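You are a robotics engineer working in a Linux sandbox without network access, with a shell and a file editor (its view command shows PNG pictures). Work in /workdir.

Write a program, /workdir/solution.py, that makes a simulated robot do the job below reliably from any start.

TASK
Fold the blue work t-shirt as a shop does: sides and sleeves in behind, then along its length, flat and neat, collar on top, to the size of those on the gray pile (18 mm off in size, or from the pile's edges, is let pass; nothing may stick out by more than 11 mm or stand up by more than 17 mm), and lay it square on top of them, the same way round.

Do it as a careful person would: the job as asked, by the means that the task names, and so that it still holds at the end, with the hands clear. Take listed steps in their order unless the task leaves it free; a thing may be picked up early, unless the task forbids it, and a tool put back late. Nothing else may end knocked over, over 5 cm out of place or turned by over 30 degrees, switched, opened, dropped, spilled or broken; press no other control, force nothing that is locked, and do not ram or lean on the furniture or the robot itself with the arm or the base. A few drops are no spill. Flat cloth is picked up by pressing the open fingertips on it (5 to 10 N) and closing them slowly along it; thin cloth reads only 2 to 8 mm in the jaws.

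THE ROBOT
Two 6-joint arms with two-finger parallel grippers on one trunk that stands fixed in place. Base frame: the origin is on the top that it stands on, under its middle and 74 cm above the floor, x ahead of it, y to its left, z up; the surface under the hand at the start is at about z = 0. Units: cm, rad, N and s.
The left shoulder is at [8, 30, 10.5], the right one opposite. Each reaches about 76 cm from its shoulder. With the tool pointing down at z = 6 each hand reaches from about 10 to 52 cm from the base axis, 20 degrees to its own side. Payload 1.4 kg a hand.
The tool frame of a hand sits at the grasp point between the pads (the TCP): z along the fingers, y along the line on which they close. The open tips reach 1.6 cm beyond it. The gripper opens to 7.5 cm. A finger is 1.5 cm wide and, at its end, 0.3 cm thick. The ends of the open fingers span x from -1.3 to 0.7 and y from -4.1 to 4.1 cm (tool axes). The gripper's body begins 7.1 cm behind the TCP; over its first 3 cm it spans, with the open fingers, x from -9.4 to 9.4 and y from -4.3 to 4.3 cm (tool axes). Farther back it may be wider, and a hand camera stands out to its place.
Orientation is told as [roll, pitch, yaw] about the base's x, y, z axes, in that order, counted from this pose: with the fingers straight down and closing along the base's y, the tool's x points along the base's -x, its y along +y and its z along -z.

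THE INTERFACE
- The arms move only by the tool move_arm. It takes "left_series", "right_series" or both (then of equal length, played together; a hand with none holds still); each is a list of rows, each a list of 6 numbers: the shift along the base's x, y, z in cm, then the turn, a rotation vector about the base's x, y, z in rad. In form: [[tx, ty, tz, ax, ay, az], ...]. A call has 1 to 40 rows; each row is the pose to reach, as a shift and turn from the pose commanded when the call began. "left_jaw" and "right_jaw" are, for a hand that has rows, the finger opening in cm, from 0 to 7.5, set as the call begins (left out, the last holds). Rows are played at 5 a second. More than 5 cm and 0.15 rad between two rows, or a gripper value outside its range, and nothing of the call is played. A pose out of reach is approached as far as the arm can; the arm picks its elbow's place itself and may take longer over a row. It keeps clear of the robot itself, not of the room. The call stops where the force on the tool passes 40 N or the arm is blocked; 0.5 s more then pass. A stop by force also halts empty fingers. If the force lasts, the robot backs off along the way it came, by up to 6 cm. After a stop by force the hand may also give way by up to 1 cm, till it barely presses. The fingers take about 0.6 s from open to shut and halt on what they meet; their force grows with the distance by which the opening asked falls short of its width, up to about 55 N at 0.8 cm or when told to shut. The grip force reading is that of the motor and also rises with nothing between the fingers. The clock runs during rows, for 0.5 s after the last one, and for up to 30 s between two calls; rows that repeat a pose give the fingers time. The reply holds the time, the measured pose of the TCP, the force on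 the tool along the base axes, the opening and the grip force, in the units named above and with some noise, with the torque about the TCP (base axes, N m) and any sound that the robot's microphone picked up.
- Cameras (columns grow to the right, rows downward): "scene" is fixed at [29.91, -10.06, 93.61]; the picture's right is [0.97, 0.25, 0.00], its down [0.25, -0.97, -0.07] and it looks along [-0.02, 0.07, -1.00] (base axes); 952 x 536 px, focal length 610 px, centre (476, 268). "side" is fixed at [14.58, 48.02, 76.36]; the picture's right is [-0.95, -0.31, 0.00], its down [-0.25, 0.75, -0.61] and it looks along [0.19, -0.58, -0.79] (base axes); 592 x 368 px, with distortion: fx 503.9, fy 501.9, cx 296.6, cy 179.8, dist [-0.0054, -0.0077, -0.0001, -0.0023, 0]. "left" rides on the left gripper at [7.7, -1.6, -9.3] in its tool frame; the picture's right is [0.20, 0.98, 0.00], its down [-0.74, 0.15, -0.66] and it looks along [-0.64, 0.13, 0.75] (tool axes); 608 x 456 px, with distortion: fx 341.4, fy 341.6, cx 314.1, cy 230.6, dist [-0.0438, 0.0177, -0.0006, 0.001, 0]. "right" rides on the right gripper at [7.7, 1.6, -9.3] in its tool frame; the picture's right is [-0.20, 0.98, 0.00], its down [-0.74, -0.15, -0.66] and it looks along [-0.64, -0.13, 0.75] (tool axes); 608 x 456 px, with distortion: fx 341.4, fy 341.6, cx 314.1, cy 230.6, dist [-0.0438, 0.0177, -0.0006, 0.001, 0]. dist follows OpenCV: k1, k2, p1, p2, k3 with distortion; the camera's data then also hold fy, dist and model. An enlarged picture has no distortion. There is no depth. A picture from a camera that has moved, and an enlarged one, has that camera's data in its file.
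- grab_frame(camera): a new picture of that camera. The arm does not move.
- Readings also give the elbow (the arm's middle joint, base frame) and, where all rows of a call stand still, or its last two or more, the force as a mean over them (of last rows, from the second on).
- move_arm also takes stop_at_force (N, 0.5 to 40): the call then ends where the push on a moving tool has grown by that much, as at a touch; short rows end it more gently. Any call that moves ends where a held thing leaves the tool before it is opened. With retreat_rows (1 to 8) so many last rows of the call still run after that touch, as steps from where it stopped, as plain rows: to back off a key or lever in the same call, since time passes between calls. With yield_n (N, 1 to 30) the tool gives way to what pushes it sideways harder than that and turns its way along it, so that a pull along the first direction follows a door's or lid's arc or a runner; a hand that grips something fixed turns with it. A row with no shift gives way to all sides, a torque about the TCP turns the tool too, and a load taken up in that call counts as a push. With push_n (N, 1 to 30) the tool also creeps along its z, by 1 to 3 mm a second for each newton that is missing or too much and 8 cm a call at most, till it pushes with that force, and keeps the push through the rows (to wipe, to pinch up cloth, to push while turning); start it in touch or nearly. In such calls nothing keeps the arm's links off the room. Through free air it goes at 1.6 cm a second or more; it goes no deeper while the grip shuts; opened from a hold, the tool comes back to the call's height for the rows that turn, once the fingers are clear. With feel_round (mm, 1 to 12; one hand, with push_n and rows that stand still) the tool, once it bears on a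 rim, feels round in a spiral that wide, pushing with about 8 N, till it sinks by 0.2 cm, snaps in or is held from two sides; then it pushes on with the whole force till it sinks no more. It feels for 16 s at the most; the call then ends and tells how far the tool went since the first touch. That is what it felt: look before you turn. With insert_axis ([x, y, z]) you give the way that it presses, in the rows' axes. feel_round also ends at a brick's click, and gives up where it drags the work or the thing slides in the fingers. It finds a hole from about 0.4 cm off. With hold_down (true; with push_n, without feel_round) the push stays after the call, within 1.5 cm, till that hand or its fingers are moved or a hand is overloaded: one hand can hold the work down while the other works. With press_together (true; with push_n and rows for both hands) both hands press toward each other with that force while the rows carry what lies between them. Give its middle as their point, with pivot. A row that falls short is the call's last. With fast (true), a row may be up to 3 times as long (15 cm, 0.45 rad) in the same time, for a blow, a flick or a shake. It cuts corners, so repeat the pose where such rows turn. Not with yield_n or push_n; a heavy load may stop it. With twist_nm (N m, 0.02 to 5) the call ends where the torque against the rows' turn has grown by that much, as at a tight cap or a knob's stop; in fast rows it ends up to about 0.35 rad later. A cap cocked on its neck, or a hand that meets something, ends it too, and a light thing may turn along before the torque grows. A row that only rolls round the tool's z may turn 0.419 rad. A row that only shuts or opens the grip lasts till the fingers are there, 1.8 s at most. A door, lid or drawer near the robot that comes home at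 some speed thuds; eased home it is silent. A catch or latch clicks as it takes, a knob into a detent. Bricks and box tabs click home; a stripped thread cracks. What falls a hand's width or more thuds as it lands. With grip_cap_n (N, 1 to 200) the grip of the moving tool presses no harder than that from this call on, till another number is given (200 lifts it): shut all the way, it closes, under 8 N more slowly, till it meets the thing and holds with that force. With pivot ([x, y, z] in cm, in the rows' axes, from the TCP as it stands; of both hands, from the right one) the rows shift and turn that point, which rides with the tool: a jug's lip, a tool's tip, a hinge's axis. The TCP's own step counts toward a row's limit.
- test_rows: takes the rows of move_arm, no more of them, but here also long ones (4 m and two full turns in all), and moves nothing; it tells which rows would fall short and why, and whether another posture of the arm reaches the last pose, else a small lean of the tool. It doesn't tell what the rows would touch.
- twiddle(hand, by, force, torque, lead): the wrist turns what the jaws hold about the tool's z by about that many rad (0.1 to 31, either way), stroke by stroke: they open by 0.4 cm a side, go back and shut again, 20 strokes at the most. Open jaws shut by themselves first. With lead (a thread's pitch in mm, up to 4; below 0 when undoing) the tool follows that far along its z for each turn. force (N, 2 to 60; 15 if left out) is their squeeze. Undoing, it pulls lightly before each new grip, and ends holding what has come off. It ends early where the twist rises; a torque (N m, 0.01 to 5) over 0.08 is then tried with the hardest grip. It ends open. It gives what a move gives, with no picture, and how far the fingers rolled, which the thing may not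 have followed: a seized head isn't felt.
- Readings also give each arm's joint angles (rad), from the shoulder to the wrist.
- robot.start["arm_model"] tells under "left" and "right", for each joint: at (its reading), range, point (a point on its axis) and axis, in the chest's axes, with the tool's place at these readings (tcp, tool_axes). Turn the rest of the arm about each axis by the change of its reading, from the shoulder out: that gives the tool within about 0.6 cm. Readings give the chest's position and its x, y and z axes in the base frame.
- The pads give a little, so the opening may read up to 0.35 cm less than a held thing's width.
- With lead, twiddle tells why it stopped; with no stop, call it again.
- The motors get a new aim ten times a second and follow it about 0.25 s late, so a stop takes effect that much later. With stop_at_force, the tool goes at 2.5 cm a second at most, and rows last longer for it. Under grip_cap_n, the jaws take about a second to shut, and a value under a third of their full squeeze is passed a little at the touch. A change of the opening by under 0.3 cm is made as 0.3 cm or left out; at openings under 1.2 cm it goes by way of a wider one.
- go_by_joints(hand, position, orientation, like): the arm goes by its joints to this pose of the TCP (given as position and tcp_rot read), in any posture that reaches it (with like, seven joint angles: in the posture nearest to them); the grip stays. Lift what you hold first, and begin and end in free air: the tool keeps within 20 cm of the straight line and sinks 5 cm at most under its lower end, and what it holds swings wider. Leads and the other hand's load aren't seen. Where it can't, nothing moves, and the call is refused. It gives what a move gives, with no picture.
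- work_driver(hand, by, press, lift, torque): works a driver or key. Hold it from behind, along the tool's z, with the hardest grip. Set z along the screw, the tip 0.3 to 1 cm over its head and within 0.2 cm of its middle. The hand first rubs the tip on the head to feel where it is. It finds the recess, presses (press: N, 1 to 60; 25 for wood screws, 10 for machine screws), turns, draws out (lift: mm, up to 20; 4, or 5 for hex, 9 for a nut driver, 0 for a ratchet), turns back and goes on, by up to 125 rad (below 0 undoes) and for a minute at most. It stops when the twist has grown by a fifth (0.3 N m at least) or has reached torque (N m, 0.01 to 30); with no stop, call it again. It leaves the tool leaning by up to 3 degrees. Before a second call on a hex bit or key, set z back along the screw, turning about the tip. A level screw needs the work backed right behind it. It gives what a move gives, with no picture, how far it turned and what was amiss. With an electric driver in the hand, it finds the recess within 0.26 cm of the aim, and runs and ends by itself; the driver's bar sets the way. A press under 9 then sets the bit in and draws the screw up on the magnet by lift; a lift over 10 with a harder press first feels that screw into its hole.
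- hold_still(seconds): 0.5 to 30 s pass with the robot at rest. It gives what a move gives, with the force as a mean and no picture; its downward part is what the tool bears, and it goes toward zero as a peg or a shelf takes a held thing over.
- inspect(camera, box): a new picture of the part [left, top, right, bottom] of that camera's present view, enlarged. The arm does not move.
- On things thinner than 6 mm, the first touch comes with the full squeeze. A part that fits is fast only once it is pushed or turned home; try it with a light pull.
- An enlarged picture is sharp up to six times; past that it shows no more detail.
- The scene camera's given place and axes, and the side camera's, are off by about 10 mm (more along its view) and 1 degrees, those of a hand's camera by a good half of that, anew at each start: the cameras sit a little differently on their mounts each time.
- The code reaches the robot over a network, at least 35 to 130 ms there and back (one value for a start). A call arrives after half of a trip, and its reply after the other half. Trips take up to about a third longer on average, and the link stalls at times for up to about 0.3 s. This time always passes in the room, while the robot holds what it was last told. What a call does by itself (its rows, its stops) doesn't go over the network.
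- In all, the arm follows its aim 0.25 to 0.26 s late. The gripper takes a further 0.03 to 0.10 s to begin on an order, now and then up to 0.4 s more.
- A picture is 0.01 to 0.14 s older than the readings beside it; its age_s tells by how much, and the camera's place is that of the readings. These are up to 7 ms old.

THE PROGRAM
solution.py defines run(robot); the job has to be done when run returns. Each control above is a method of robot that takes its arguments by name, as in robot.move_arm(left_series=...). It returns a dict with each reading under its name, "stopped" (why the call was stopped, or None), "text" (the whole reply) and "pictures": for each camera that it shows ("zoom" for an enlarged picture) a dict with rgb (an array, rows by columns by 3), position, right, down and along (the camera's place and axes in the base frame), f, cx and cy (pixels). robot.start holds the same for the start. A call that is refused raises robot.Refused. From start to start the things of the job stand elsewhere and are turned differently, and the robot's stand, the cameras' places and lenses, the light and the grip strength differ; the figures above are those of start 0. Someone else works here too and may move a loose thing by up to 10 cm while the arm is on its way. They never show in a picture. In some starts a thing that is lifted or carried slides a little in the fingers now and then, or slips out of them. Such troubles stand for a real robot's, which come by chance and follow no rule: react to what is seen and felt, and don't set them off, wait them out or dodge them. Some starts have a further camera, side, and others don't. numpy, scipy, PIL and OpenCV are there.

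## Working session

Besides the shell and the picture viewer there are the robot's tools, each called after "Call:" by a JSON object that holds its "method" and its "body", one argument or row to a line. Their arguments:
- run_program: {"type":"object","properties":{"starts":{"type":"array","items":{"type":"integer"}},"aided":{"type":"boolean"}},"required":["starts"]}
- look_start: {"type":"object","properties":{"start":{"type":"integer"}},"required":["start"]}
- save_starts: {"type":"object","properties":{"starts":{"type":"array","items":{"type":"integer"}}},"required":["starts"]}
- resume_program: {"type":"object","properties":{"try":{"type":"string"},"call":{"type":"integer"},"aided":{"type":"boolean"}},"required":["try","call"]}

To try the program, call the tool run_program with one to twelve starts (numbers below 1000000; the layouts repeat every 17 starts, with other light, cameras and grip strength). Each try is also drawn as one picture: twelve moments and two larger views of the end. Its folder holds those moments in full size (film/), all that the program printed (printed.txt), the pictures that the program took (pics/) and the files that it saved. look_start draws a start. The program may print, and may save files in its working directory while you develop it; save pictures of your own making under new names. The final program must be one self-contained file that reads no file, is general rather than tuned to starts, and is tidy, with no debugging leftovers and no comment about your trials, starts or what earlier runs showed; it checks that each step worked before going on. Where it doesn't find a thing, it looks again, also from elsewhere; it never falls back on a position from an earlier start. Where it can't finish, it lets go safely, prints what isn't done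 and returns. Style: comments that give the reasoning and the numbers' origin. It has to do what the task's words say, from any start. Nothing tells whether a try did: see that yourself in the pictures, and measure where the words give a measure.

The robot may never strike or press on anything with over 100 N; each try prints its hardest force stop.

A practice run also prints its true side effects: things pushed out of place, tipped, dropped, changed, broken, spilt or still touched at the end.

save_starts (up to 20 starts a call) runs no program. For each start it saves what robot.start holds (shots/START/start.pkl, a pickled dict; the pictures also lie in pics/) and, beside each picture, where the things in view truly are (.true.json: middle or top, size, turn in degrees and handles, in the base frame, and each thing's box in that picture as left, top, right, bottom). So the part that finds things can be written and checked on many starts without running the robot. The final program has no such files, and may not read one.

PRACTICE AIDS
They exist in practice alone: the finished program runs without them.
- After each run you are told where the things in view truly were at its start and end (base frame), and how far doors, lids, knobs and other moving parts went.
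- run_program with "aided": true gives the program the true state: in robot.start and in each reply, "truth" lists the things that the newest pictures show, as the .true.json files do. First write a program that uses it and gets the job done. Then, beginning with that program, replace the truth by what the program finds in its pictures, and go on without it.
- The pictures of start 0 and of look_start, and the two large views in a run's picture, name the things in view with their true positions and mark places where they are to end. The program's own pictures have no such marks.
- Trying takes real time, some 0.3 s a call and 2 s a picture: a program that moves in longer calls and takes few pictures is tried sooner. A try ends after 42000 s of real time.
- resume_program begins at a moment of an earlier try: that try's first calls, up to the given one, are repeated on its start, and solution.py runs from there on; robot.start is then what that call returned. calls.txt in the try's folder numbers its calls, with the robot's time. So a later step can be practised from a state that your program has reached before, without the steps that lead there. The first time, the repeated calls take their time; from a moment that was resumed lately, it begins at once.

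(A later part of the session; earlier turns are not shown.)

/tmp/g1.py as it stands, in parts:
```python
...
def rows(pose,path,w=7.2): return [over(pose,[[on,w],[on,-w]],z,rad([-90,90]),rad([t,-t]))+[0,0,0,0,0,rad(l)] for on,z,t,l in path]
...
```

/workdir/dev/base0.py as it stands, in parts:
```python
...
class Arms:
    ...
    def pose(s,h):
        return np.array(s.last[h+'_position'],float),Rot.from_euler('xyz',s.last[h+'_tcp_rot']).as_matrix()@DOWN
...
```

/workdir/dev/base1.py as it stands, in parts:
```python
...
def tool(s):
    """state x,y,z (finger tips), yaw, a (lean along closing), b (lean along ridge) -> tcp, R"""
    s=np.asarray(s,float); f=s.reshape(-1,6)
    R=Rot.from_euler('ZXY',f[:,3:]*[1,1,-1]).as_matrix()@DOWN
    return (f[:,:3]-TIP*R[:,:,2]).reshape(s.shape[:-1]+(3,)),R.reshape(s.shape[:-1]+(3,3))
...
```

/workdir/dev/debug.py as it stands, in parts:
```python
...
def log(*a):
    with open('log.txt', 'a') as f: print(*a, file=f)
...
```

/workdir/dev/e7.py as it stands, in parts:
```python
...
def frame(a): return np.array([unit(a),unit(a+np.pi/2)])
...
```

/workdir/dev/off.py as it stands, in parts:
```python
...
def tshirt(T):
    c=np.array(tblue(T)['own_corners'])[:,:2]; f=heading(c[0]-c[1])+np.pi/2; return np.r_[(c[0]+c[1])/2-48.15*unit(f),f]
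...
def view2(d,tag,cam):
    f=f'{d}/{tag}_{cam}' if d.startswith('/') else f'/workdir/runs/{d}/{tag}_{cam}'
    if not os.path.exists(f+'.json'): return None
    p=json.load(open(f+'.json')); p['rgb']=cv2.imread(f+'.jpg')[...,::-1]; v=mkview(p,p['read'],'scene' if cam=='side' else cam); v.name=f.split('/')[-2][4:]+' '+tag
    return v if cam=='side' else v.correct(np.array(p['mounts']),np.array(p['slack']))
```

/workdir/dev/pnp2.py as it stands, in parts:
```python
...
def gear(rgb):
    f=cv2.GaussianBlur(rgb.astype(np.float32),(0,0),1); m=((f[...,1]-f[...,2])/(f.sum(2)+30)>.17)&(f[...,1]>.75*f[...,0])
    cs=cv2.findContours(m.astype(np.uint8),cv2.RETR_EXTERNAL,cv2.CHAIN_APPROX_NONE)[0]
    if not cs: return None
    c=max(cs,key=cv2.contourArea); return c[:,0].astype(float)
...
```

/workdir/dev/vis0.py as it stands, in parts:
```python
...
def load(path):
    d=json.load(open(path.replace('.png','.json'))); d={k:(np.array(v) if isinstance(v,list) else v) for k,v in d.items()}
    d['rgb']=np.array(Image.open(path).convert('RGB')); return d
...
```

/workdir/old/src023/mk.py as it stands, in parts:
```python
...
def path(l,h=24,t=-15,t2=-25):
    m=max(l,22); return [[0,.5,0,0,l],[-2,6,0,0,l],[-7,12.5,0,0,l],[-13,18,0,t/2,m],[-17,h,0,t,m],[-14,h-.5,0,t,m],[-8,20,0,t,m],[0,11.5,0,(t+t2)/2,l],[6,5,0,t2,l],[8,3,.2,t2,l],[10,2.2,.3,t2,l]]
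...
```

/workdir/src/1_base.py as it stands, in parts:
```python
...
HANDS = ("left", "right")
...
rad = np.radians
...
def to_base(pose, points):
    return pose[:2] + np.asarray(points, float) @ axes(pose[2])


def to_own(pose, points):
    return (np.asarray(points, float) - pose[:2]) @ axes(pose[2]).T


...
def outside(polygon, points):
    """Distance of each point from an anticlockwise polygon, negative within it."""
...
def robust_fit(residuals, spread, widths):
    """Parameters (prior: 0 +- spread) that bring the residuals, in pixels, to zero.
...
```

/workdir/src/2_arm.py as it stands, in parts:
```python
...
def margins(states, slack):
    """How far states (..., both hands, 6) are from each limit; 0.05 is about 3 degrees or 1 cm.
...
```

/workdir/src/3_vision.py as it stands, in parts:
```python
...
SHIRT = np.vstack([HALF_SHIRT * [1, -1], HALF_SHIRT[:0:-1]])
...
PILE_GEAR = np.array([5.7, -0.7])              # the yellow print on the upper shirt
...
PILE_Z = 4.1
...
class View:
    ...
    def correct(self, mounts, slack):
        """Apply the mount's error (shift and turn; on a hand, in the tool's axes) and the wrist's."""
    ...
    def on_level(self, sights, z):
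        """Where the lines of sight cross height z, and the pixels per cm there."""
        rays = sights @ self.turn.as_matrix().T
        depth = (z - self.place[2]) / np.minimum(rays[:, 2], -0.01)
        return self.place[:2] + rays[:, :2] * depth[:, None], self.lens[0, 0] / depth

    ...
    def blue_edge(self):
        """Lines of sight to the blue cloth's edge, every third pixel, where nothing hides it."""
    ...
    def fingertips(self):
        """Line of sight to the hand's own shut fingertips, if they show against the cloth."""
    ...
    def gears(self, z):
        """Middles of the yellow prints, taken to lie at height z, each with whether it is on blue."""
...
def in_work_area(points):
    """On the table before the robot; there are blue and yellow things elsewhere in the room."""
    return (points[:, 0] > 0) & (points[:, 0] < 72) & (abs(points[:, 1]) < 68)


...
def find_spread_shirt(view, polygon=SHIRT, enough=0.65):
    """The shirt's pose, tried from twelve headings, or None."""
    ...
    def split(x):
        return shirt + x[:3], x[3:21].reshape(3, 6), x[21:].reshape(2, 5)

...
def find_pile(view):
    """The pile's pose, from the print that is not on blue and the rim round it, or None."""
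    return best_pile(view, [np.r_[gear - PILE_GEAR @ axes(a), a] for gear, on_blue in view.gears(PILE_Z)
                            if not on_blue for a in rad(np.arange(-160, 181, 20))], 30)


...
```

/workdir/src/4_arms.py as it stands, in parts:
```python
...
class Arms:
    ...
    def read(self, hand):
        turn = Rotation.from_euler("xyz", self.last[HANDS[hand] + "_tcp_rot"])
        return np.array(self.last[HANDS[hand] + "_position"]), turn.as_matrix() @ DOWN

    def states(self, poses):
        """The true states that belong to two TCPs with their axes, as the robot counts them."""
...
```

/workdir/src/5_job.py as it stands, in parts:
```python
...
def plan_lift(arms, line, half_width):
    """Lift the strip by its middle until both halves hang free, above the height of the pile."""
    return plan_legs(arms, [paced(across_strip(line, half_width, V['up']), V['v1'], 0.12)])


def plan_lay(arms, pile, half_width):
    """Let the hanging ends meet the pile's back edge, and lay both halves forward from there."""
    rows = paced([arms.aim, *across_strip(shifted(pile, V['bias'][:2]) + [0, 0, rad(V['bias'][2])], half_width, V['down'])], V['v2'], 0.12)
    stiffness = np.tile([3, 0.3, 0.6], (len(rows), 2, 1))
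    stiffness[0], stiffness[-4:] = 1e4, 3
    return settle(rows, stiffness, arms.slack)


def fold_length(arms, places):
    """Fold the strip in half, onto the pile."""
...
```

View /tmp/a.png

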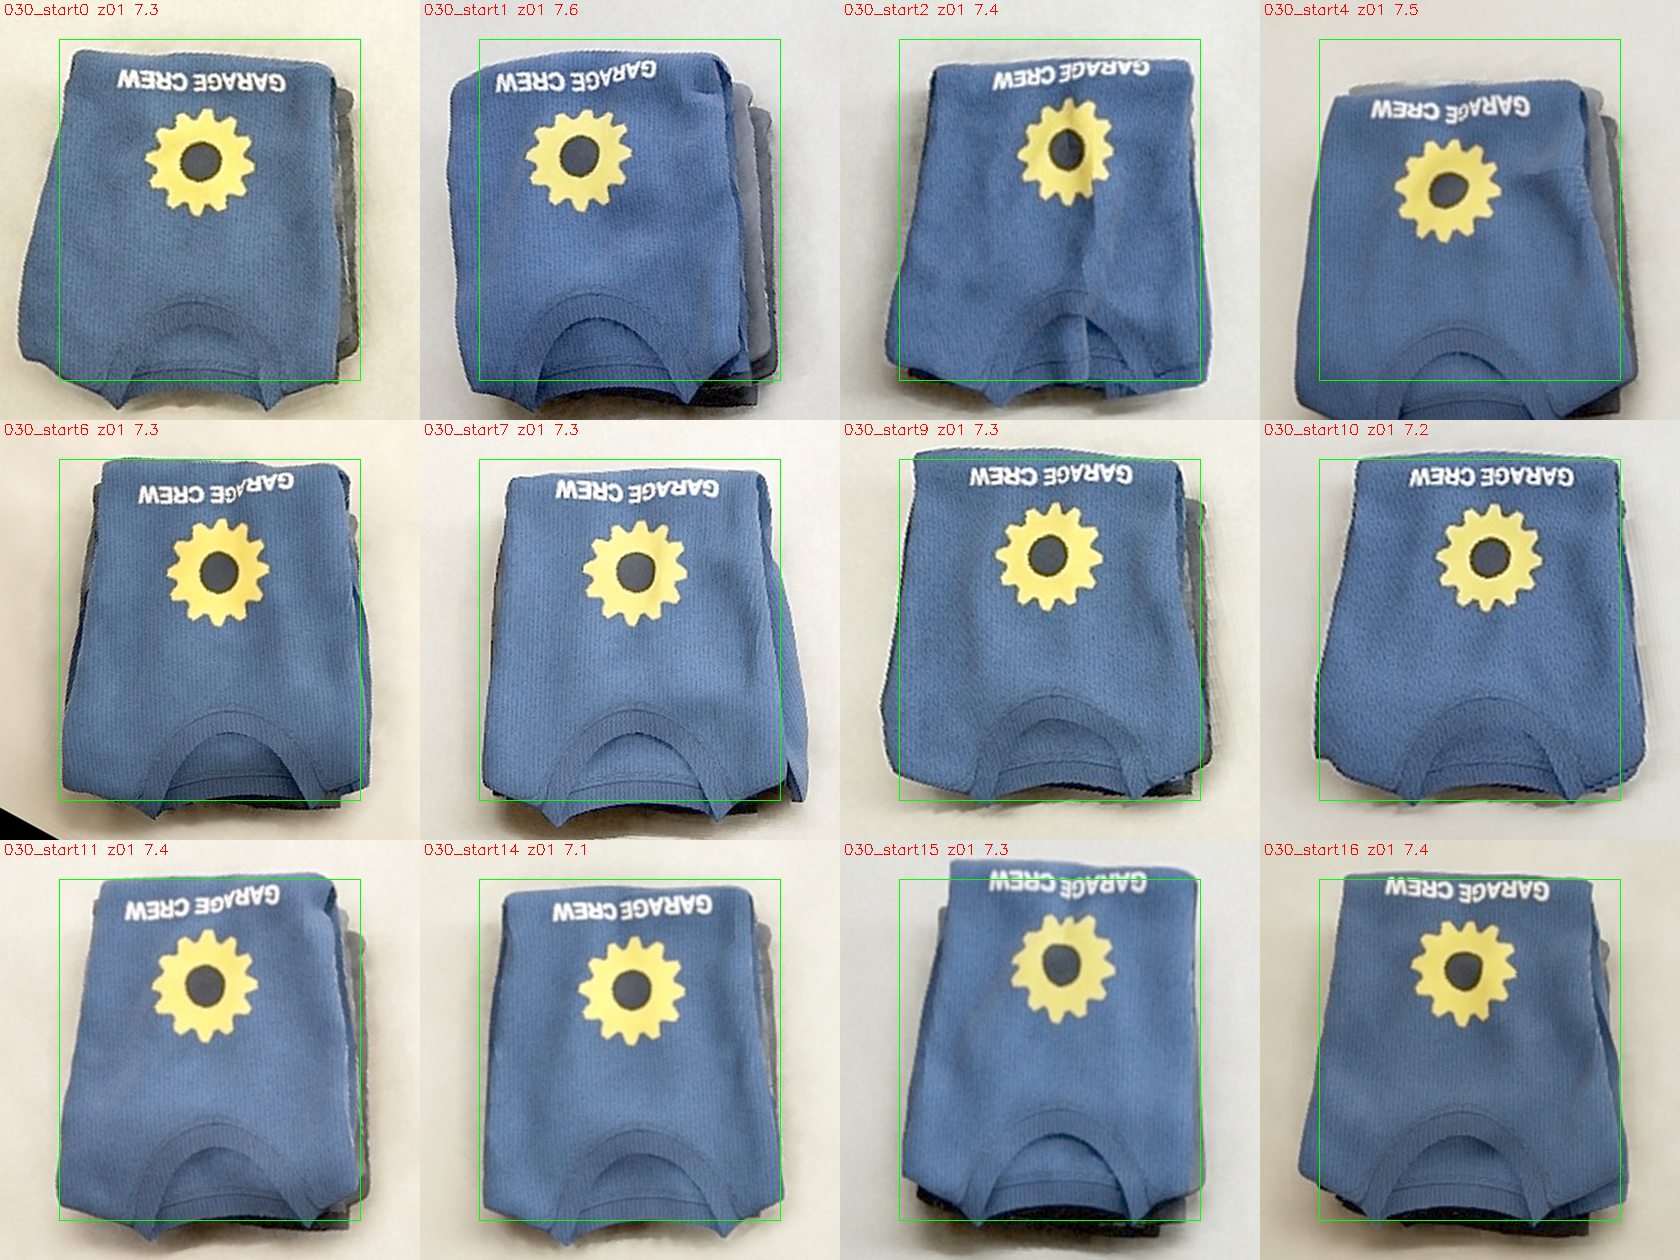

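```bash
cd /workdir; cat > dev/tr3.py <<'E'
import sys,re,glob; sys.path.insert(0,'/workdir/dev'); from ev import *
for run in sorted(glob.glob(f'/workdir/runs/{sys.argv[1]}_start*'),key=lambda r:int(r.split('start')[1])):
    S=states(run); txt=open(run+'/log.txt').read(); A=lambda s:np.array(s.split(),float)
    m=re.findall(r'BESIDE \[(.*?)\] \[(.*?)\]',txt)[-1]; est=A(m[0])+A(m[1])/[1,1,57.3]; t,up,lo=S['g01']; out=['pile est',(est[:2]-up[:2])]
    L=re.findall(r'g carry<fold_length.*\n +left \[(.*?)\].*err \[(.*?)\].* w (.*)\n +right \[(.*?)\].*err \[(.*?)\].* w (.*)',txt)[-1]
    out+=['err',A(L[1]),A(L[4]),L[2],L[5]]
    for tag in ('g04','e01',max(t for t in S if t[0]=='e')):
        t,u2,lo=S[tag]; F=frame(u2[2]); f=lambda p:(np.array(p)[...,:2]-u2[:2])@F.T; c=f(t['corners']); c=c[np.lexsort((-np.sign(c[:,1]),np.sign(c[:,0])))]; out+=[tag,c[2:].mean(0),'n',f(t['neck'])]
    print('%3s'%run.split('start')[1],*out,'mv',(u2[:2]-up[:2]))
E
python3 dev/tr3.py 030; python3 dev/tr3.py 029; grep '!!' runs/030_start11/log.txt | cut -c1-250
```

```text
  0 pile est [-0.5  0.8] err [-0.3 -0.3  0.2] [-0.4  0.6  0.5] 0.67 0.55 g04 [ 8.8  0.0] n [-12.5   0.5] e01 [ 10.4   0.0] n [-12.6   0.5] e06 [ 10.8   0.0] n [-12.5   0.5] mv [ 0.8  0.0]
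  1 pile est [-1.1  1.2] err [-0.2 -0.4  0.4] [-0.3  0.2  0.4] 0.6 0.57 g04 [ 9.4  1.9] n [-11.7   0.8] e01 [ 10.1   2.1] n [-11.8   0.8] e06 [ 10.6   2.1] n [-11.7   1.2] mv [-0.4 -0.4]
  2 pile est [-1.2 -0.4] err [-0.4 -0.1  0.2] [-0.3  0.1  0.1] 0.55 0.62 g04 [ 9.3  0.1] n [-11.8  -0.9] e01 [10.5 -0.2] n [-11.9  -0.9] e06 [11.2 -0.2] n [-11.6  -0.9] mv [ 0.0  0.0]
  4 pile est [-1.5  0.1] err [-0.5 -0.1  0.1] [-0.2  0.2  0.5] 0.55 0.57 g04 [ 6.9  0.8] n [-13.8   1.0] e01 [ 8.7  0.6] n [-13.8   1.0] e06 [ 9.2  0.5] n [-13.8   1.1] mv [ 1.0 -0.2]
  6 pile est [-0.3 -0.7] err [-0.2 -0.2  0.3] [-0.4  0.1  0.2] 0.51 0.53 g04 [10.4 -0.3] n [-11.7  -0.7] e01 [ 11.3   0.1] n [-11.8  -0.7] e06 [11.3 -0.4] n [-11.8  -0.7] mv [ 0.0 -0.1]
  7 pile est [-0.6  0.0] err [-0.5 -0.2  0.1] [-0.2  0.1  0.2] 0.65 0.58 g04 [ 9.0 -0.3] n [-12.1  -0.4] e01 [10.6 -0.7] n [-12.2  -0.4] e06 [10.9 -0.7] n [-12.1  -0.4] mv [ 0.0  0.0]
  9 pile est [-0.1  0.3] err [-0.2 -0.2  0.2] [-0.4  0.4  0.2] 0.6 0.6 g04 [ 10.1   0.5] n [-11.2  -0.8] e01 [11.7 -0.0] n [-11.2  -0.8] e06 [ 11.9   0.0] n [-11.2  -0.8] mv [ 0.0  0.0]
 10 pile est [ 0.1 -0.3] err [-0.3 -0.1  0.1] [-0.6  0.3  0.6] 0.55 0.53 g04 [ 9.9 -0.8] n [-11.7  -1.4] e01 [11.2 -0.7] n [-11.7  -1.4] e06 [11.5 -0.6] n [-11.6  -1.4] mv [ 0.0  0.0]
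 11 pile est [ 0.1 -0.2] err [-0.2  0.2 -0.0] [-0.3 -0.1  0.6] 0.47 0.62 g04 [ 10.0   0.1] n [-11.8  -0.5] e01 [ 11.2   0.0] n [-11.9  -0.6] e06 [11.6 -0.1] n [-11.9  -0.6] mv [ 0.5  0.1]
 14 pile est [-0.8 -0.0] err [-0.2 -0.3  0.2] [-0.3  0.3  0.5] 0.5 0.65 g04 [ 9.9 -0.3] n [-11.9  -0.8] e01 [ 10.7   0.1] n [-12.0  -0.8] e06 [11.3 -0.3] n [-11.9  -0.9] mv [-0.1 -0.1]
 15 pile est [-0.3 -0.2] err [-0.2  0.1  0.4] [-0.3 -0.1  0.2] 0.61 0.61 g04 [10.5 -0.3] n [-10.9   0.4] e01 [12.0 -0.5] n [-10.9   0.4] e06 [12.5 -0.6] n [-10.8   0.3] mv [-0.5  0.1]
 16 pile est [-0.3  0.3] err [-0.3 -0.1  0.1] [-0.5  0.6  0.7] 0.59 0.63 g04 [ 9.7  0.0] n [-11.3   0.5] e01 [11.4 -0.2] n [-11.3   0.5] e06 [11.8 -0.3] n [-11.2   0.4] mv [-0.1 -0.2]
  0 pile est [-0.4  0.9] err [-0.2 -0.4  0.2] [-0.6  0.7  0.5] 0.62 0.62 g04 [ 9.8  0.2] n [-12.0   1.4] e01 [10.6 -0.3] n [-12.0   1.4] e09 [11.2 -0.3] n [-12.1   1.5] mv [ 0.0  0.0]
  1 pile est [-1.0  1.1] err [-0.2 -0.2  0.2] [-0.5  0.6  0.4] 0.6 0.6 g04 [ 8.6  0.7] n [-11.9   2.6] e01 [ 10.6   0.4] n [-12.0   2.6] e09 [ 11.1   0.4] n [-12.0   2.8] mv [ 0.0  0.0]
  2 pile est [-1.3 -0.4] err [-0.2 -0.0  0.2] [-0.1  0.4  0.9] 0.55 0.47 g04 [ 8.4  0.1] n [-12.7   0.7] e01 [ 9.5  0.3] n [-12.8   0.7] e09 [10.2 -0.3] n [-12.7   0.7] mv [ 0.0  0.0]
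  3 pile est [-0.2  0.4] err [-0.4 -0.3  0.4] [-0.5  0.4  0.3] 0.53 0.46 g04 [ 10.0   0.1] n [-12.3   1.5] e01 [ 10.5   0.2] n [-12.4   1.5] e09 [ 10.9   0.1] n [-12.3   1.6] mv [ 0.0  0.0]
  5 pile est [-0.3  0.3] err [-0.3 -0.1  0.3] [-0.4  0.4  0.3] 0.54 0.45 g04 [ 9.1  0.2] n [-12.9   1.4] e01 [ 9.6 -0.1] n [-12.9   1.5] e09 [10.0 -0.2] n [-12.9   1.5] mv [ 0.3 -0.1]
  7 pile est [-0.5  0.0] err [-0.2 -0.2  0.3] [-0.3  0.2  0.3] 0.6 0.58 g04 [ 9.2 -0.1] n [-11.8  -0.6] e01 [10.2 -0.5] n [-11.8  -0.6] e09 [11.0 -0.1] n [-11.7  -0.6] mv [ 0.0  0.0]
  8 pile est [-0.2 -0.6] err [-0.2 -0.3  0.3] [-0.3  0.4  0.5] 0.55 0.42 g04 [ 9.4 -0.3] n [-12.6  -0.8] e01 [10.3 -0.6] n [-12.6  -0.8] e09 [10.6 -0.6] n [-12.7  -0.8] mv [ 0.0  0.0]
  9 pile est [-0.1  0.3] err [-0.3 -0.1  0.1] [-0.3  0.3  0.3] 0.34 0.4 g04 [ 10.1   0.1] n [-12.7  -0.1] e01 [ 10.2   0.2] n [-12.7  -0.1] e09 [ 10.8   0.2] n [-12.7  -0.1] mv [ 0.0  0.0]
 11 pile est [-0.1 -0.3] err [-0.3 -0.1  0.2] [-0.4  0.1  0.1] 0.47 0.65 g04 [ 9.2 -0.6] n [-11.9  -0.9] e01 [11.5 -0.7] n [-11.9  -0.9] e09 [11.7 -0.8] n [-11.9  -0.8] mv [ 0.0  0.0]
 12 pile est [-0.6 -0.7] err [-0.2  0.2  0.1] [-0.2 -0.3  0.4] 0.39 0.57 g04 [ 9.1  0.2] n [-12.0  -1.0] e01 [ 10.1   0.1] n [-12.0  -1.0] e09 [ 10.3   0.2] n [-11.9  -1.2] mv [ 0.3 -0.1]
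 13 pile est [-1.0  0.5] err [-0.3 -0.4  0.2] [-0.5  0.7  0.5] 0.66 0.54 g04 [ 8.6  0.4] n [-12.7   0.8] e01 [10.0 -0.2] n [-12.8   0.9] e09 [10.2 -0.0] n [-12.7   1.0] mv [-0.1 -0.3]
 15 pile est [-0.4 -0.7] err [-0.2 -0.1  0.1] [-0.6  0.1  0.2] 0.61 0.61 g04 [ 9.1 -0.5] n [-11.9   0.4] e01 [10.6 -0.8] n [-11.9   0.5] e09 [11.1 -0.6] n [-11.9   0.5] mv [ 0.0  0.0]
     !! TEXT ['stopped in row 3 (left hand): the arm was blocked (hand on something outside); the commanded pose is now the measured one']
     !! TEXT ['stopped in row 1 (left hand): the arm was blocked (hand on something outside); the commanded pose is now the measured one']
```

```bash
cd /workdir; grep -B3 -A4 '!! TEXT' runs/030_start11/log.txt | cut -c1-150 | head -24; tail -5 dev/off.py; cat > /tmp/p1.py <<'E'
exec(open('/workdir/dev/off.py').read())
sys.path.insert(0,'/workdir/dev'); from ev import states
ims=[]
for run in sorted(glob.glob('/workdir/runs/030_start*'),key=lambda r:int(r.split('start')[1])):
    run=run.split('/')[-1]; v=view2(run,'a01','scene'); sh=find_spread_shirt(v); t=tshirt(v.truth); up=states('/workdir/runs/'+run)['g01'][1]
    v2=view2(run,'g01','scene'); p=find_pile(v2); gear=[g for g,b in v2.gears(PILE_Z) if not b]
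    q=np.array([38,10]); calerr=to_base(sh,to_own(t,q))-q
    print(run,'cam',v.place.round(),'cal at pile',calerr,'pile',p[:2]-up[:2],'%.1f'%np.degrees(p[2]-up[2]),'gear',gear[0]-to_base(up,PILE_GEAR),'slack xy',np.array(json.load(open(f'/workdir/runs/{run}/a01_scene.json'))['slack'])[:,3:].ravel())
E
timeout 250 python3 /tmp/p1.py
```

```text
[72] g go<press<pinch n=3 t=119.4 real=720 
     left [37.17 -9.92  2.88] [-78.   1.  39.] err [ 0.79 -0.71  3.08] F [-3.2, 1.9, 1.5] w 5.98
     right [ 38.14 -16.14   0.59] [101.  -0.  36.] err [ 0.12 -0.    0.79] F [-0.9, 0.3, 0.8] w 5.98
     !! TEXT ['stopped in row 3 (left hand): the arm was blocked (hand on something outside); the commanded pose is now the measured one']
[73] g go<press<pinch n=1 t=120.2 real=731 
     left [ 37.37 -10.03   2.78] [-78.   2.  40.] err [ 0.2  -0.11  1.7 ] F [2.1, -2.8, 8.4] w 5.98
     right [ 38.22 -16.     0.44] [101.  -0.  37.] err [0.08 0.14 1.09] F [1.6, -1.2, 7.5] w 5.98
[74] g go<set_jaws<pinch n=1 t=123.1 real=787 
     left [ 37.38 -10.03   3.12] [-78.   2.  40.] err [ 0.21 -0.11  2.04] F [-0.7, -0.3, 3.3] w 0.47
     right [ 38.4  -15.53   0.59] [101.  -1.  39.] err [0.26 0.61 1.24] F [-0.1, -0.2, 0.5] w 0.65
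     !! TEXT ['stopped in row 1 (left hand): the arm was blocked (hand on something outside); the commanded pose is now the measured one']
[75] g carry<fold_length<fold_onto_pile n=22 t=128.1 real=877 
     left [ 23.39 -12.41  26.87] [-78.  14.  50.] err [ 0.05 -0.09 -0.63] F [0.4, -0.7, -0.9] w 0.47
     right [ 24.68 -19.39  26.79] [ 99. -28.  23.] err [-0.31 -0.15 -0.71] F [-0.2, -0.7, -4.3] w 0.62
  TRUTH g03 76 {"centre": [24.5, -17.3, 16.4], "corners": [[31.7, -22.8, 8.2], [25.8, -8.0, 22.1], [21.6, -9.2, 15.9], [21.8, -28.1, 9.0]], "top_z": 3
def view2(d,tag,cam):
    f=f'{d}/{tag}_{cam}' if d.startswith('/') else f'/workdir/runs/{d}/{tag}_{cam}'
    if not os.path.exists(f+'.json'): return None
    p=json.load(open(f+'.json')); p['rgb']=cv2.imread(f+'.jpg')[...,::-1]; v=mkview(p,p['read'],'scene' if cam=='side' else cam); v.name=f.split('/')[-2][4:]+' '+tag
    return v if cam=='side' else v.correct(np.array(p['mounts']),np.array(p['slack']))
030_start0 cam [ 30.0 -10.0  94.0] cal at pile [-0.2  0.8] pile [-0.5  0.8] 0.6 gear [-0.1  0.9] slack xy [-0.2  0.1  0.2 -0.0]
030_start1 cam [ 6.0 -8.0 91.0] cal at pile [-0.5  1.0] pile [-1.1  1.1] 0.5 gear [-0.6  1.2] slack xy [-0.1 -0.1  0.1  0.1]
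030_start2 cam [ 34.0  18.0  93.0] cal at pile [-0.8 -0.7] pile [-1.2 -0.4] -1.7 gear [-0.7 -0.5] slack xy [-0.0 -0.2 -0.0  0.2]
030_start4 cam [  4.0 -10.0  91.0] cal at pile [-0.9 -0.0] pile [-1.5  0.1] 0.9 gear [-1.2  0.2] slack xy [ 0.0 -0.0 -0.0  0.1]
030_start6 cam [ 15.0  13.0  93.0] cal at pile [ 0.2 -0.7] pile [-0.2 -0.7] -0.7 gear [ 0.1 -0.5] slack xy [-0.0  0.2  0.1 -0.2]
030_start7 cam [ 14.0   4.0  93.0] cal at pile [-0.1 -0.1] pile [-0.6 -0.0] -0.1 gear [-0.1  0.0] slack xy [-0.0  0.0  0.0 -0.1]
030_start9 cam [ 29.0 -18.0  94.0] cal at pile [ 0.2  0.1] pile [-0.2  0.3] 0.2 gear [ 0.3  0.2] slack xy [-0.1 -0.0  0.1  0.1]
030_start10 cam [31.0 -9.0 95.0] cal at pile [ 0.5 -0.3] pile [ 0.1 -0.3] -1.0 gear [ 0.5 -0.3] slack xy [ 0.0  0.4 -0.0 -0.3]
030_start11 cam [10.0 -7.0 93.0] cal at pile [ 0.5 -0.3] pile [ 0.0 -0.2] -0.4 gear [ 0.3 -0.3] slack xy [-0.1  0.1  0.1  0.0]
030_start14 cam [35.0 -1.0 92.0] cal at pile [-0.2  0.1] pile [-0.8 -0.0] 1.0 gear [-0.3  0.2] slack xy [-0.1 -0.2  0.0  0.1]
030_start15 cam [-5.0  1.0 89.0] cal at pile [ 0.2 -0.7] pile [-0.3 -0.2] -1.8 gear [-0.0 -0.9] slack xy [ 0.1  0.0 -0.0  0.0]
030_start16 cam [  6.0   1.0  92.0] cal at pile [ 0.4  0.5] pile [-0.3  0.3] -1.3 gear [ 0.1  0.3] slack xy [-0.0  0.1  0.0 -0.1]
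```

```bash
cd /workdir; cat > /tmp/c1.py <<'E'
exec(open('/workdir/dev/off.py').read())
from scipy.optimize import least_squares
# each hand picture alone: true camera pose from the true shirt, then the true tip against the read one
seen=set()
for run in sorted(glob.glob('/workdir/runs/030_start*'),key=lambda r:int(r.split('start')[1])):
    run=run.split('/')[-1]; t=tshirt(view2(run,'s01','scene').truth); out=[]
    for cam in HANDS:
        for tag in ('s02','s03'):
            v=view2(run,tag,cam); j=json.load(open(f'/workdir/runs/{run}/a01_scene.json')); v.correct(np.array(j['mounts']),np.array(j['slack']))
            e=v.blue_edge(); e=e[in_work_area(v.on_level(e,.3)[0])]; p0,t0=v.place.copy(),v.turn; tip=v.fingertips()
            def res(x):
                v.place=p0+x[:3]; v.turn=Rotation.from_rotvec(x[3:])*t0; P,s=v.on_level(e,.3); return outside(SHIRT,to_own(t,P))*s
            x,left=robust_fit(res,[2,2,2,.1,.1,.1],(30,20,10,6,4,3,3)); res(x)
            ray=v.turn.apply(tip[0]); ray/=np.linalg.norm(ray); tp=v.tip+v.tool@[.4,0,0]; d=np.linalg.norm(tp-p0)
            out+=[v.place+d*ray-tp]
    print(run[4:],*out,'rms %.1f'%np.median(abs(left)))
E
timeout 280 python3 /tmp/c1.py; for n in 1 2 6 11 14 15 0 16; do grep -h '^strip' runs/030_start$n/log.txt | cut -c1-50; grep -A2 'g go<set_jaws<pinch' runs/030_start$n/log.txt | tail -2 | cut -c1-60; done
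```

```text
strip [ 35.95 -12.08   0.36] 9.75701521591693
     left [34.81 -8.09  0.12] [-71.   0.  33.] err [ 0.54 -0
     right [ 38.08 -16.51   0.55] [110.  -1.  30.] err [0.46
strip [ 37.22 -13.59   0.17] 9.871103864900657
     left [37.08 -9.78  1.51] [-81.   1.  35.] err [ 0.7  -0
     right [ 38.18 -18.19   0.4 ] [99. -1. 28.] err [0.13 0.
strip [ 36.57 -13.17   0.38] 9.044868268406077
     left [35.42 -9.95  1.97] [-69.   1.  40.] err [ 0.36 -0
     right [ 38.21 -16.76   0.49] [110.  -1.  31.] err [0.12
strip [ 37.2  -12.67   0.23] 8.55680105980847
     left [ 37.38 -10.03   3.12] [-78.   2.  40.] err [ 0.21
     right [ 38.4  -15.53   0.59] [101.  -1.  39.] err [0.26
strip [ 37.46 -13.6    0.18] 9.138715995277511
     left [ 37.3  -10.48   0.95] [-81.   1.  37.] err [ 0.58
     right [ 38.71 -17.25   0.84] [99. -2. 34.] err [0.5  0.
strip [ 37.   -12.64   0.36] 8.857946452990753
     left [36.33 -9.49  1.83] [-70.   1.  40.] err [ 0.68 -0
     right [ 38.47 -15.92   0.5 ] [109.  -1.  33.] err [0.12
strip [ 36.48 -12.45   0.39] 9.57228387883969
     left [34.95 -8.15  1.16] [-68.   1.  29.] err [ 0.64 -1
     right [ 39.   -17.65   0.74] [111.  -2.  25.] err [0.34
strip [ 37.41 -13.18   0.24] 8.790396917640734
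     left [36.88 -9.29  0.67] [-77.   1.  35.] err [ 0.65 -0
     right [ 39.09 -17.74   1.05] [102.  -2.  27.] err [0.51Traceback (most recent call last):
  File "/tmp/c1.py", line 14, in <module>
    ray=v.turn.apply(tip[0]); ray/=np.linalg.norm(ray); tp=v.tip+v.tool@[.4,0,0]; d=np.linalg.norm(tp-p0)
                     ~~~^^^
IndexError: index 0 is out of bounds for axis 0 with size 0
```

```bash
cd /workdir; cat > /tmp/g6.py <<'E'
import glob,sys
exec(''.join(open(f).read() for f in sorted(glob.glob('/workdir/src/*.py'))))
np.set_printoptions(suppress=True,precision=0,linewidth=200)
class A: slack=np.zeros((2,5))
L=31
V=dict(inset=0,v1=2.8,v2=2.5,bias=(0,0,0),
 up=[[0,.5,0,0,L],[-2,6,0,0,L],[-6,13,0,5,L],[-10,19,0,12,L],[-13,25,0,20,L],[-13.4,27.5,0,20,L]])
d=-1.5; z=.55*d
V['down']=[[-16+d*.6,27.7+z/2,0,20,L],[-13.5+d,27+z,0,18,L],[-8.3+d,24.1+z/2,0,12,L],[-.3+d,15.6,0,5,L],[5.7+d/2,9.1,0,0,L],[7.7,7.1,.2,0,L],[9.7,6.3,.4,0,L]]
def show(rows,pose,ks):
    for k in ks:
        r=rows[k]; print('     ',to_own(pose,r[:,:2].mean(0)),'z %.0f'%r[0,2],'L',np.degrees(r[0,3:]-[pose[2]-np.pi/2,0,0]),'R',np.degrees(r[1,3:]-[pose[2]+np.pi/2,0,0])*[1,-1,1],'m %.2f %d'%(margins(r,A.slack).min(),margins(r,A.slack).argmin()))
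for S,P in (([37,-13.4,10],[38,9,-3]),([38,-16,10],[38,12,-3]),([39,-16,10],[41,12,-3]),([39,-16,10],[41,12,3])):
    S=np.array(S,float); P=np.array(P,float); S[2]=rad(S[2]); P[2]=rad(P[2]); print(S,P)
    (up,)=plan_lift(A,S,4.8); show(up,S,[0,len(up)//2,-1]); A.aim=up[-1]; dn=plan_lay(A,P,4.8); k=np.linalg.norm(dn[:,:,:2].mean(1)-to_base(P,[-16.9,0]),axis=1).argmin(); show(dn,P,[k,k+3,k+7,-5,-1])
E
python3 /tmp/g6.py
```

```text
[ 37. -13.   0.] [38.  9. -0.]
      [0. 0.] z 4 L [-0. -0. 34.] R [-0.  0. 30.] m 0.08 16
      [-7. -0.] z 14 L [-0.  5. 37.] R [-0.  7. 27.] m 0.08 16
      [-13.   0.] z 28 L [-2. 14. 43.] R [-4. 28. 17.] m 0.05 11
      [-17.  -1.] z 27 L [ 0. 20. 33.] R [ 0. 20. 32.] m 0.09 16
      [-11.  -0.] z 24 L [-0. 13. 32.] R [-0. 13. 32.] m 0.08 16
      [-4.  0.] z 18 L [-0.  7. 32.] R [-0.  7. 32.] m 0.08 16
      [3. 0.] z 11 L [-0.  2. 32.] R [-0.  2. 32.] m 0.08 16
      [10.  0.] z 6 L [-0.  0. 31.] R [-0. -0. 31.] m 0.11 16
[ 38. -16.   0.] [38. 12. -0.]
      [0. 0.] z 4 L [-0. -0. 35.] R [-0.  0. 29.] m 0.08 16
      [-7.  0.] z 14 L [-0.  5. 40.] R [-0.  7. 24.] m 0.08 16
      [-13.   0.] z 28 L [-3. 17. 49.] R [-7. 30. 11.] m 0.04 11
      [-17.  -1.] z 27 L [ 1. 21. 29.] R [ 1. 20. 34.] m 0.07 3
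      [-11.  -0.] z 24 L [ 0. 15. 30.] R [ 0. 13. 34.] m 0.08 16
      [-4.  0.] z 18 L [-0.  7. 31.] R [-0.  7. 33.] m 0.08 16
      [3. 0.] z 11 L [-0.  2. 32.] R [-0.  2. 33.] m 0.08 16
      [10. -0.] z 6 L [-0.  0. 31.] R [-0.  0. 32.] m 0.09 8
[ 39. -16.   0.] [41. 12. -0.]
      [0. 0.] z 4 L [-0. -0. 35.] R [-0.  0. 30.] m 0.08 16
      [-7.  0.] z 14 L [-0.  4. 39.] R [-0.  7. 26.] m 0.08 16
      [-13.   0.] z 28 L [-3. 15. 46.] R [-7. 28. 13.] m 0.04 9
      [-17.  -1.] z 27 L [ 0. 19. 32.] R [ 0. 21. 32.] m 0.07 3
      [-11.  -0.] z 24 L [-0. 14. 32.] R [ 0. 14. 33.] m 0.08 16
      [-4. -0.] z 18 L [-0.  7. 32.] R [-0.  7. 33.] m 0.08 16
      [ 3. -0.] z 11 L [-0.  2. 32.] R [-0.  2. 33.] m 0.08 16
      [10. -0.] z 6 L [-0. -0. 31.] R [-1.  5. 33.] m 0.07 8
[ 39. -16.   0.] [41. 12.  0.]
      [0. 0.] z 4 L [-0. -0. 35.] R [-0.  0. 30.] m 0.08 16
      [-7.  0.] z 14 L [-0.  4. 39.] R [-0.  7. 26.] m 0.08 16
      [-13.   0.] z 28 L [-3. 15. 46.] R [-7. 28. 13.] m 0.04 9
      [-16.   0.] z 27 L [-0. 19. 32.] R [ 0. 19. 33.] m 0.09 16
      [-9. -0.] z 23 L [-0. 12. 32.] R [-0. 12. 33.] m 0.08 16
      [-3. -0.] z 16 L [-0.  6. 32.] R [-0.  6. 33.] m 0.08 16
      [3. 0.] z 11 L [-0.  2. 32.] R [-0.  3. 33.] m 0.08 16
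      [10.  0.] z 6 L [-0. -0. 31.] R [-2.  8. 34.] m 0.07 8
```

```bash
cd /workdir; sed -i 's/            ray=v.turn.apply(tip\[0\])/            if not len(tip): out+=["--"]; continue\n            ray=v.turn.apply(tip[0])/' /tmp/c1.py; timeout 280 python3 /tmp/c1.py; python3 - <<'E'
import cv2,numpy as np
ims=[cv2.resize(cv2.imread(f'/workdir/runs/030_start{n}/{t}_{c}.jpg'),(456,342)) for n in (1,4) for t,c in (('s02','left'),('s03','left'),('s02','right'),('s03','right'))]
cv2.imwrite('/tmp/a.png',np.vstack([np.hstack(ims[:4]),np.hstack(ims[4:])]))
E
```

```text
start0 [ 0.47 -0.58 -0.16] [ 0.55 -0.48 -0.58] [-0.3  -0.62  0.28] -- rms 1.3
start1 [ 0.28 -1.32 -0.25] [ 0.06 -1.41 -0.29] [-0.23 -0.16  0.49] [ 0.02 -0.26  0.51] rms 0.3
start2 [ 0.64  0.61 -0.02] [ 0.47  0.57 -0.08] [ 1.01  0.5  -0.49] [ 0.67  0.82 -0.64] rms 0.3
start4 [0.87 0.32 0.06] [ 0.35  0.17 -0.22] [0.22 0.21 0.24] [-0.06  0.41  0.48] rms 0.5
start6 [ 1.    1.22 -1.83] [ 0.49  0.53 -0.53] [-0.35  0.4  -0.  ] [-0.2   0.28 -0.26] rms 0.3
start7 [0.77 0.2  0.07] [ 0.16  0.11 -0.06] [-0.16 -0.1   0.31] [ 0.07 -0.13 -0.16] rms 0.4
start9 [ 0.25 -0.17  0.15] [-0.11 -0.38  0.17] [-0.5  -0.15  0.77] [-0.13 -0.57  0.59] rms 0.3
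start10 [0.46 0.21 0.28] [-0.14  0.2   0.14] [ 0.28  0.43 -0.08] -- rms 0.3
start11 [ 1.03  0.91 -0.58] [ 0.32  0.72 -0.83] [ 0.15  0.33 -0.01] [-0.3   0.46  0.65] rms 1.1
start14 [ 0.53  0.19 -0.05] [ 0.05 -0.1  -0.  ] [ 0.34  0.08 -0.44] [ 0.33 -0.01 -1.13] rms 0.7
start15 [0.22 0.38 0.46] [-0.13  0.51  0.3 ] [ 0.58  0.44 -0.32] [ 0.17  0.59 -0.21] rms 0.3
start16 [ 0.08 -0.67  0.6 ] [-0.14 -0.55  0.42] [ 0.26 -0.58  0.45] [ 0.41 -0.57 -0.31] rms 0.7
```

View /tmp/a.png

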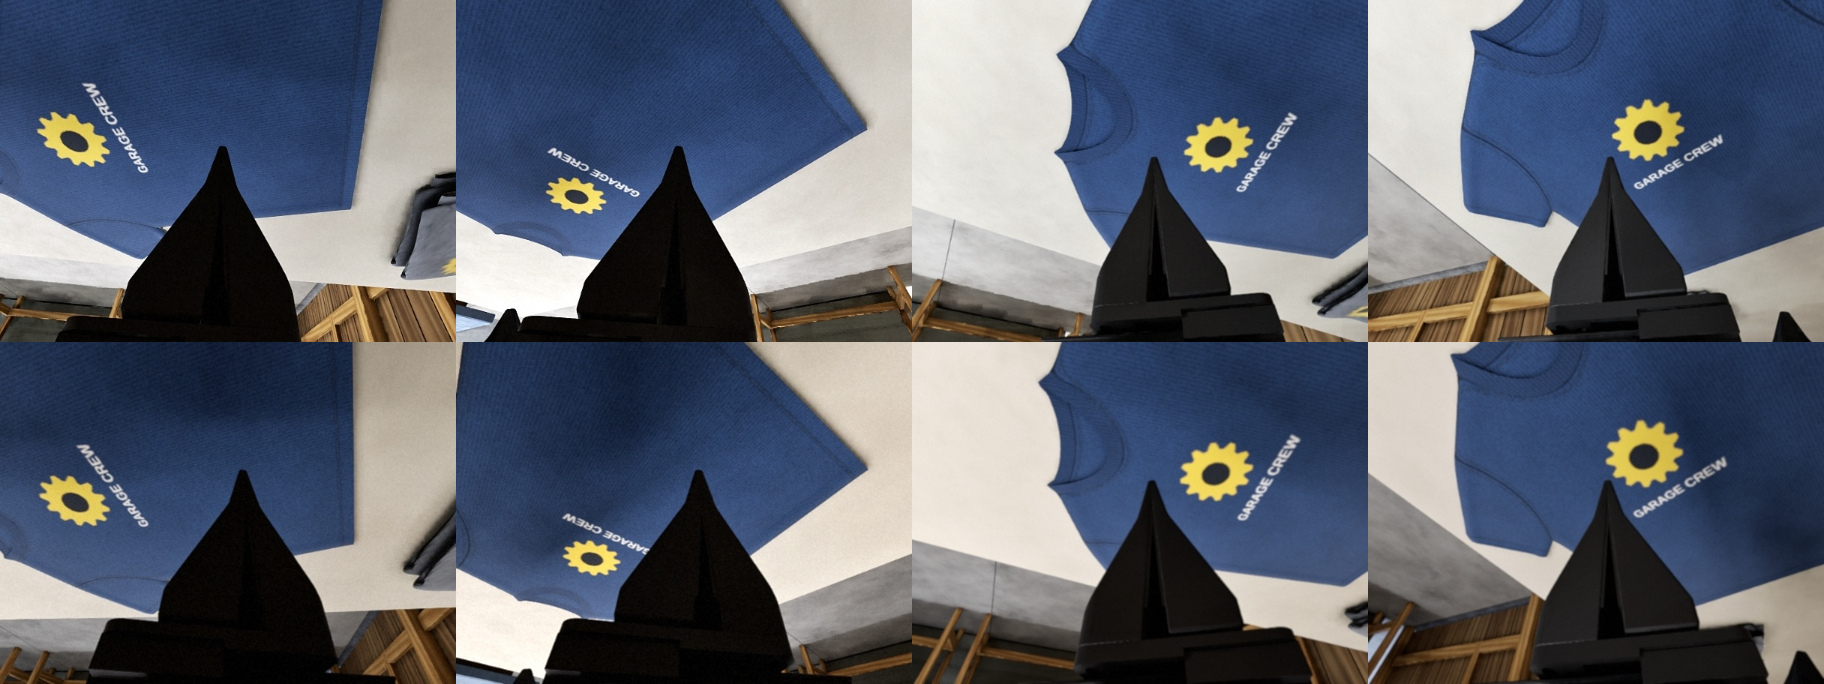

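```bash
cd /workdir; python3 - <<'E'
import cv2,numpy as np
def g(p,box=None):
    im=cv2.imread(p); im=(255*(im/255.)**.5).astype(np.uint8)
    if box: im=im[box[1]:box[3],box[0]:box[2]]
    return cv2.resize(im,(600,450),interpolation=cv2.INTER_CUBIC)
ims=[g('runs/028_start10/g05_side.jpg'),g('runs/028_start5/g05_side.jpg'),g('runs/028_start16/g04_side.jpg'),g('runs/028_start10/g04_left.jpg'),g('runs/028_start10/g04_right.jpg'),g('runs/030_start10/g04_scene.jpg')]
cv2.imwrite('/tmp/a.png',np.vstack([np.hstack(ims[:3]),np.hstack(ims[3:])]))
E
```

```text
[ WARN:0@0.008] global loadsave.cpp:275 findDecoder imread_('runs/028_start10/g05_side.jpg'): can't open/read file: check file path/integrity
Traceback (most recent call last):
  File "<stdin>", line 6, in <module>
  File "<stdin>", line 3, in g
TypeError: unsupported operand type(s) for /: 'NoneType' and 'float'
```

View /tmp/a.png

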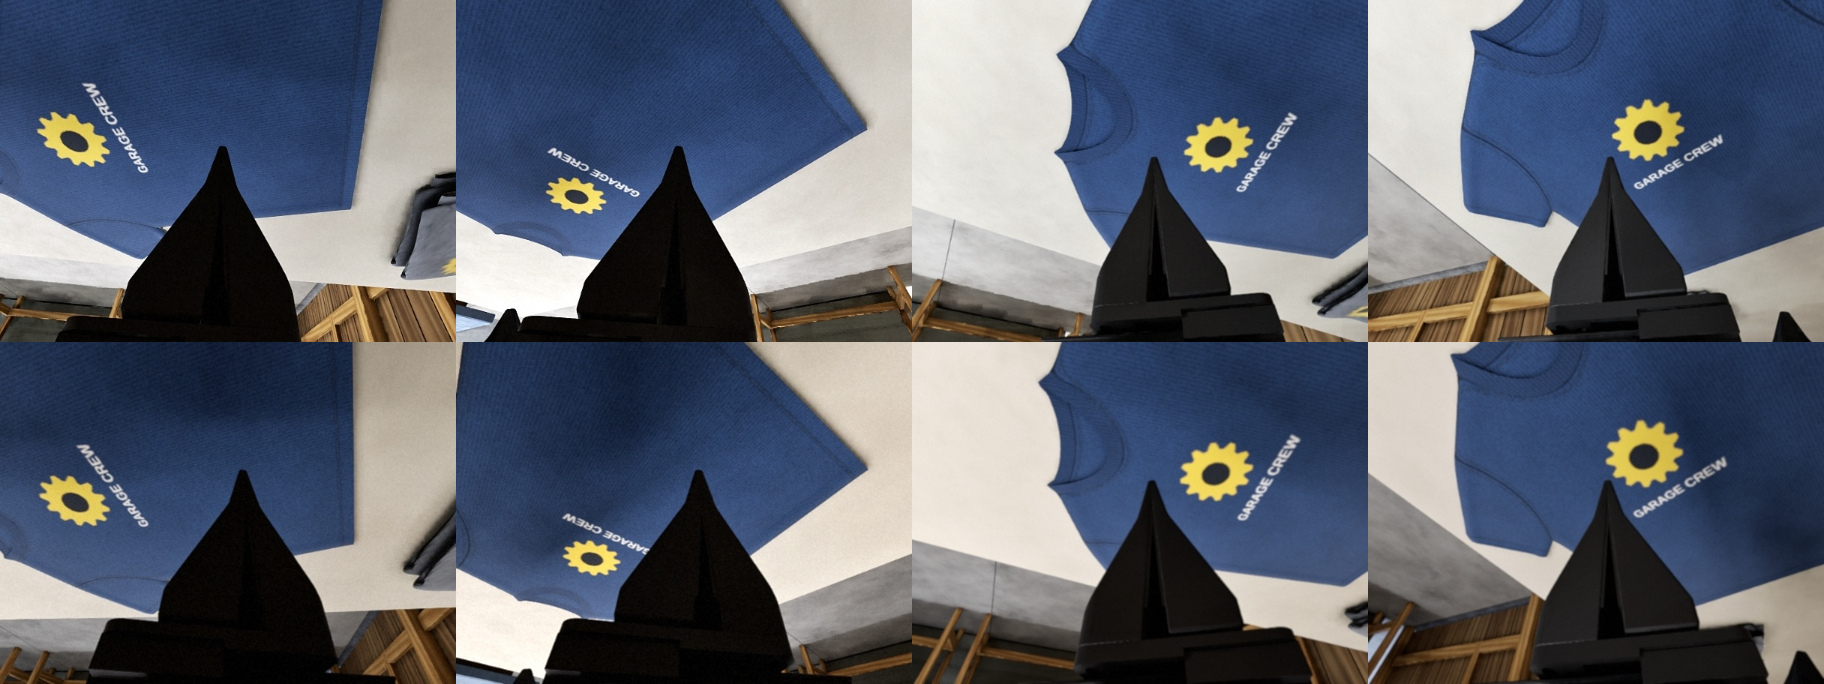

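```bash
cd /workdir; python3 - <<'E'
import cv2,numpy as np
def g(p,box=None):
    im=cv2.imread(p); im=(255*(im/255.)**.5).astype(np.uint8)
    if box: im=im[box[1]:box[3],box[0]:box[2]]
    return cv2.resize(im,(600,420),interpolation=cv2.INTER_CUBIC)
ims=[g('runs/028_start10/g04_side.jpg'),g('runs/028_start5/g04_side.jpg'),g('runs/028_start10/g04_left.jpg')]
cv2.imwrite('/tmp/b.png',np.hstack(ims))
E
```

```text
(no output)
```

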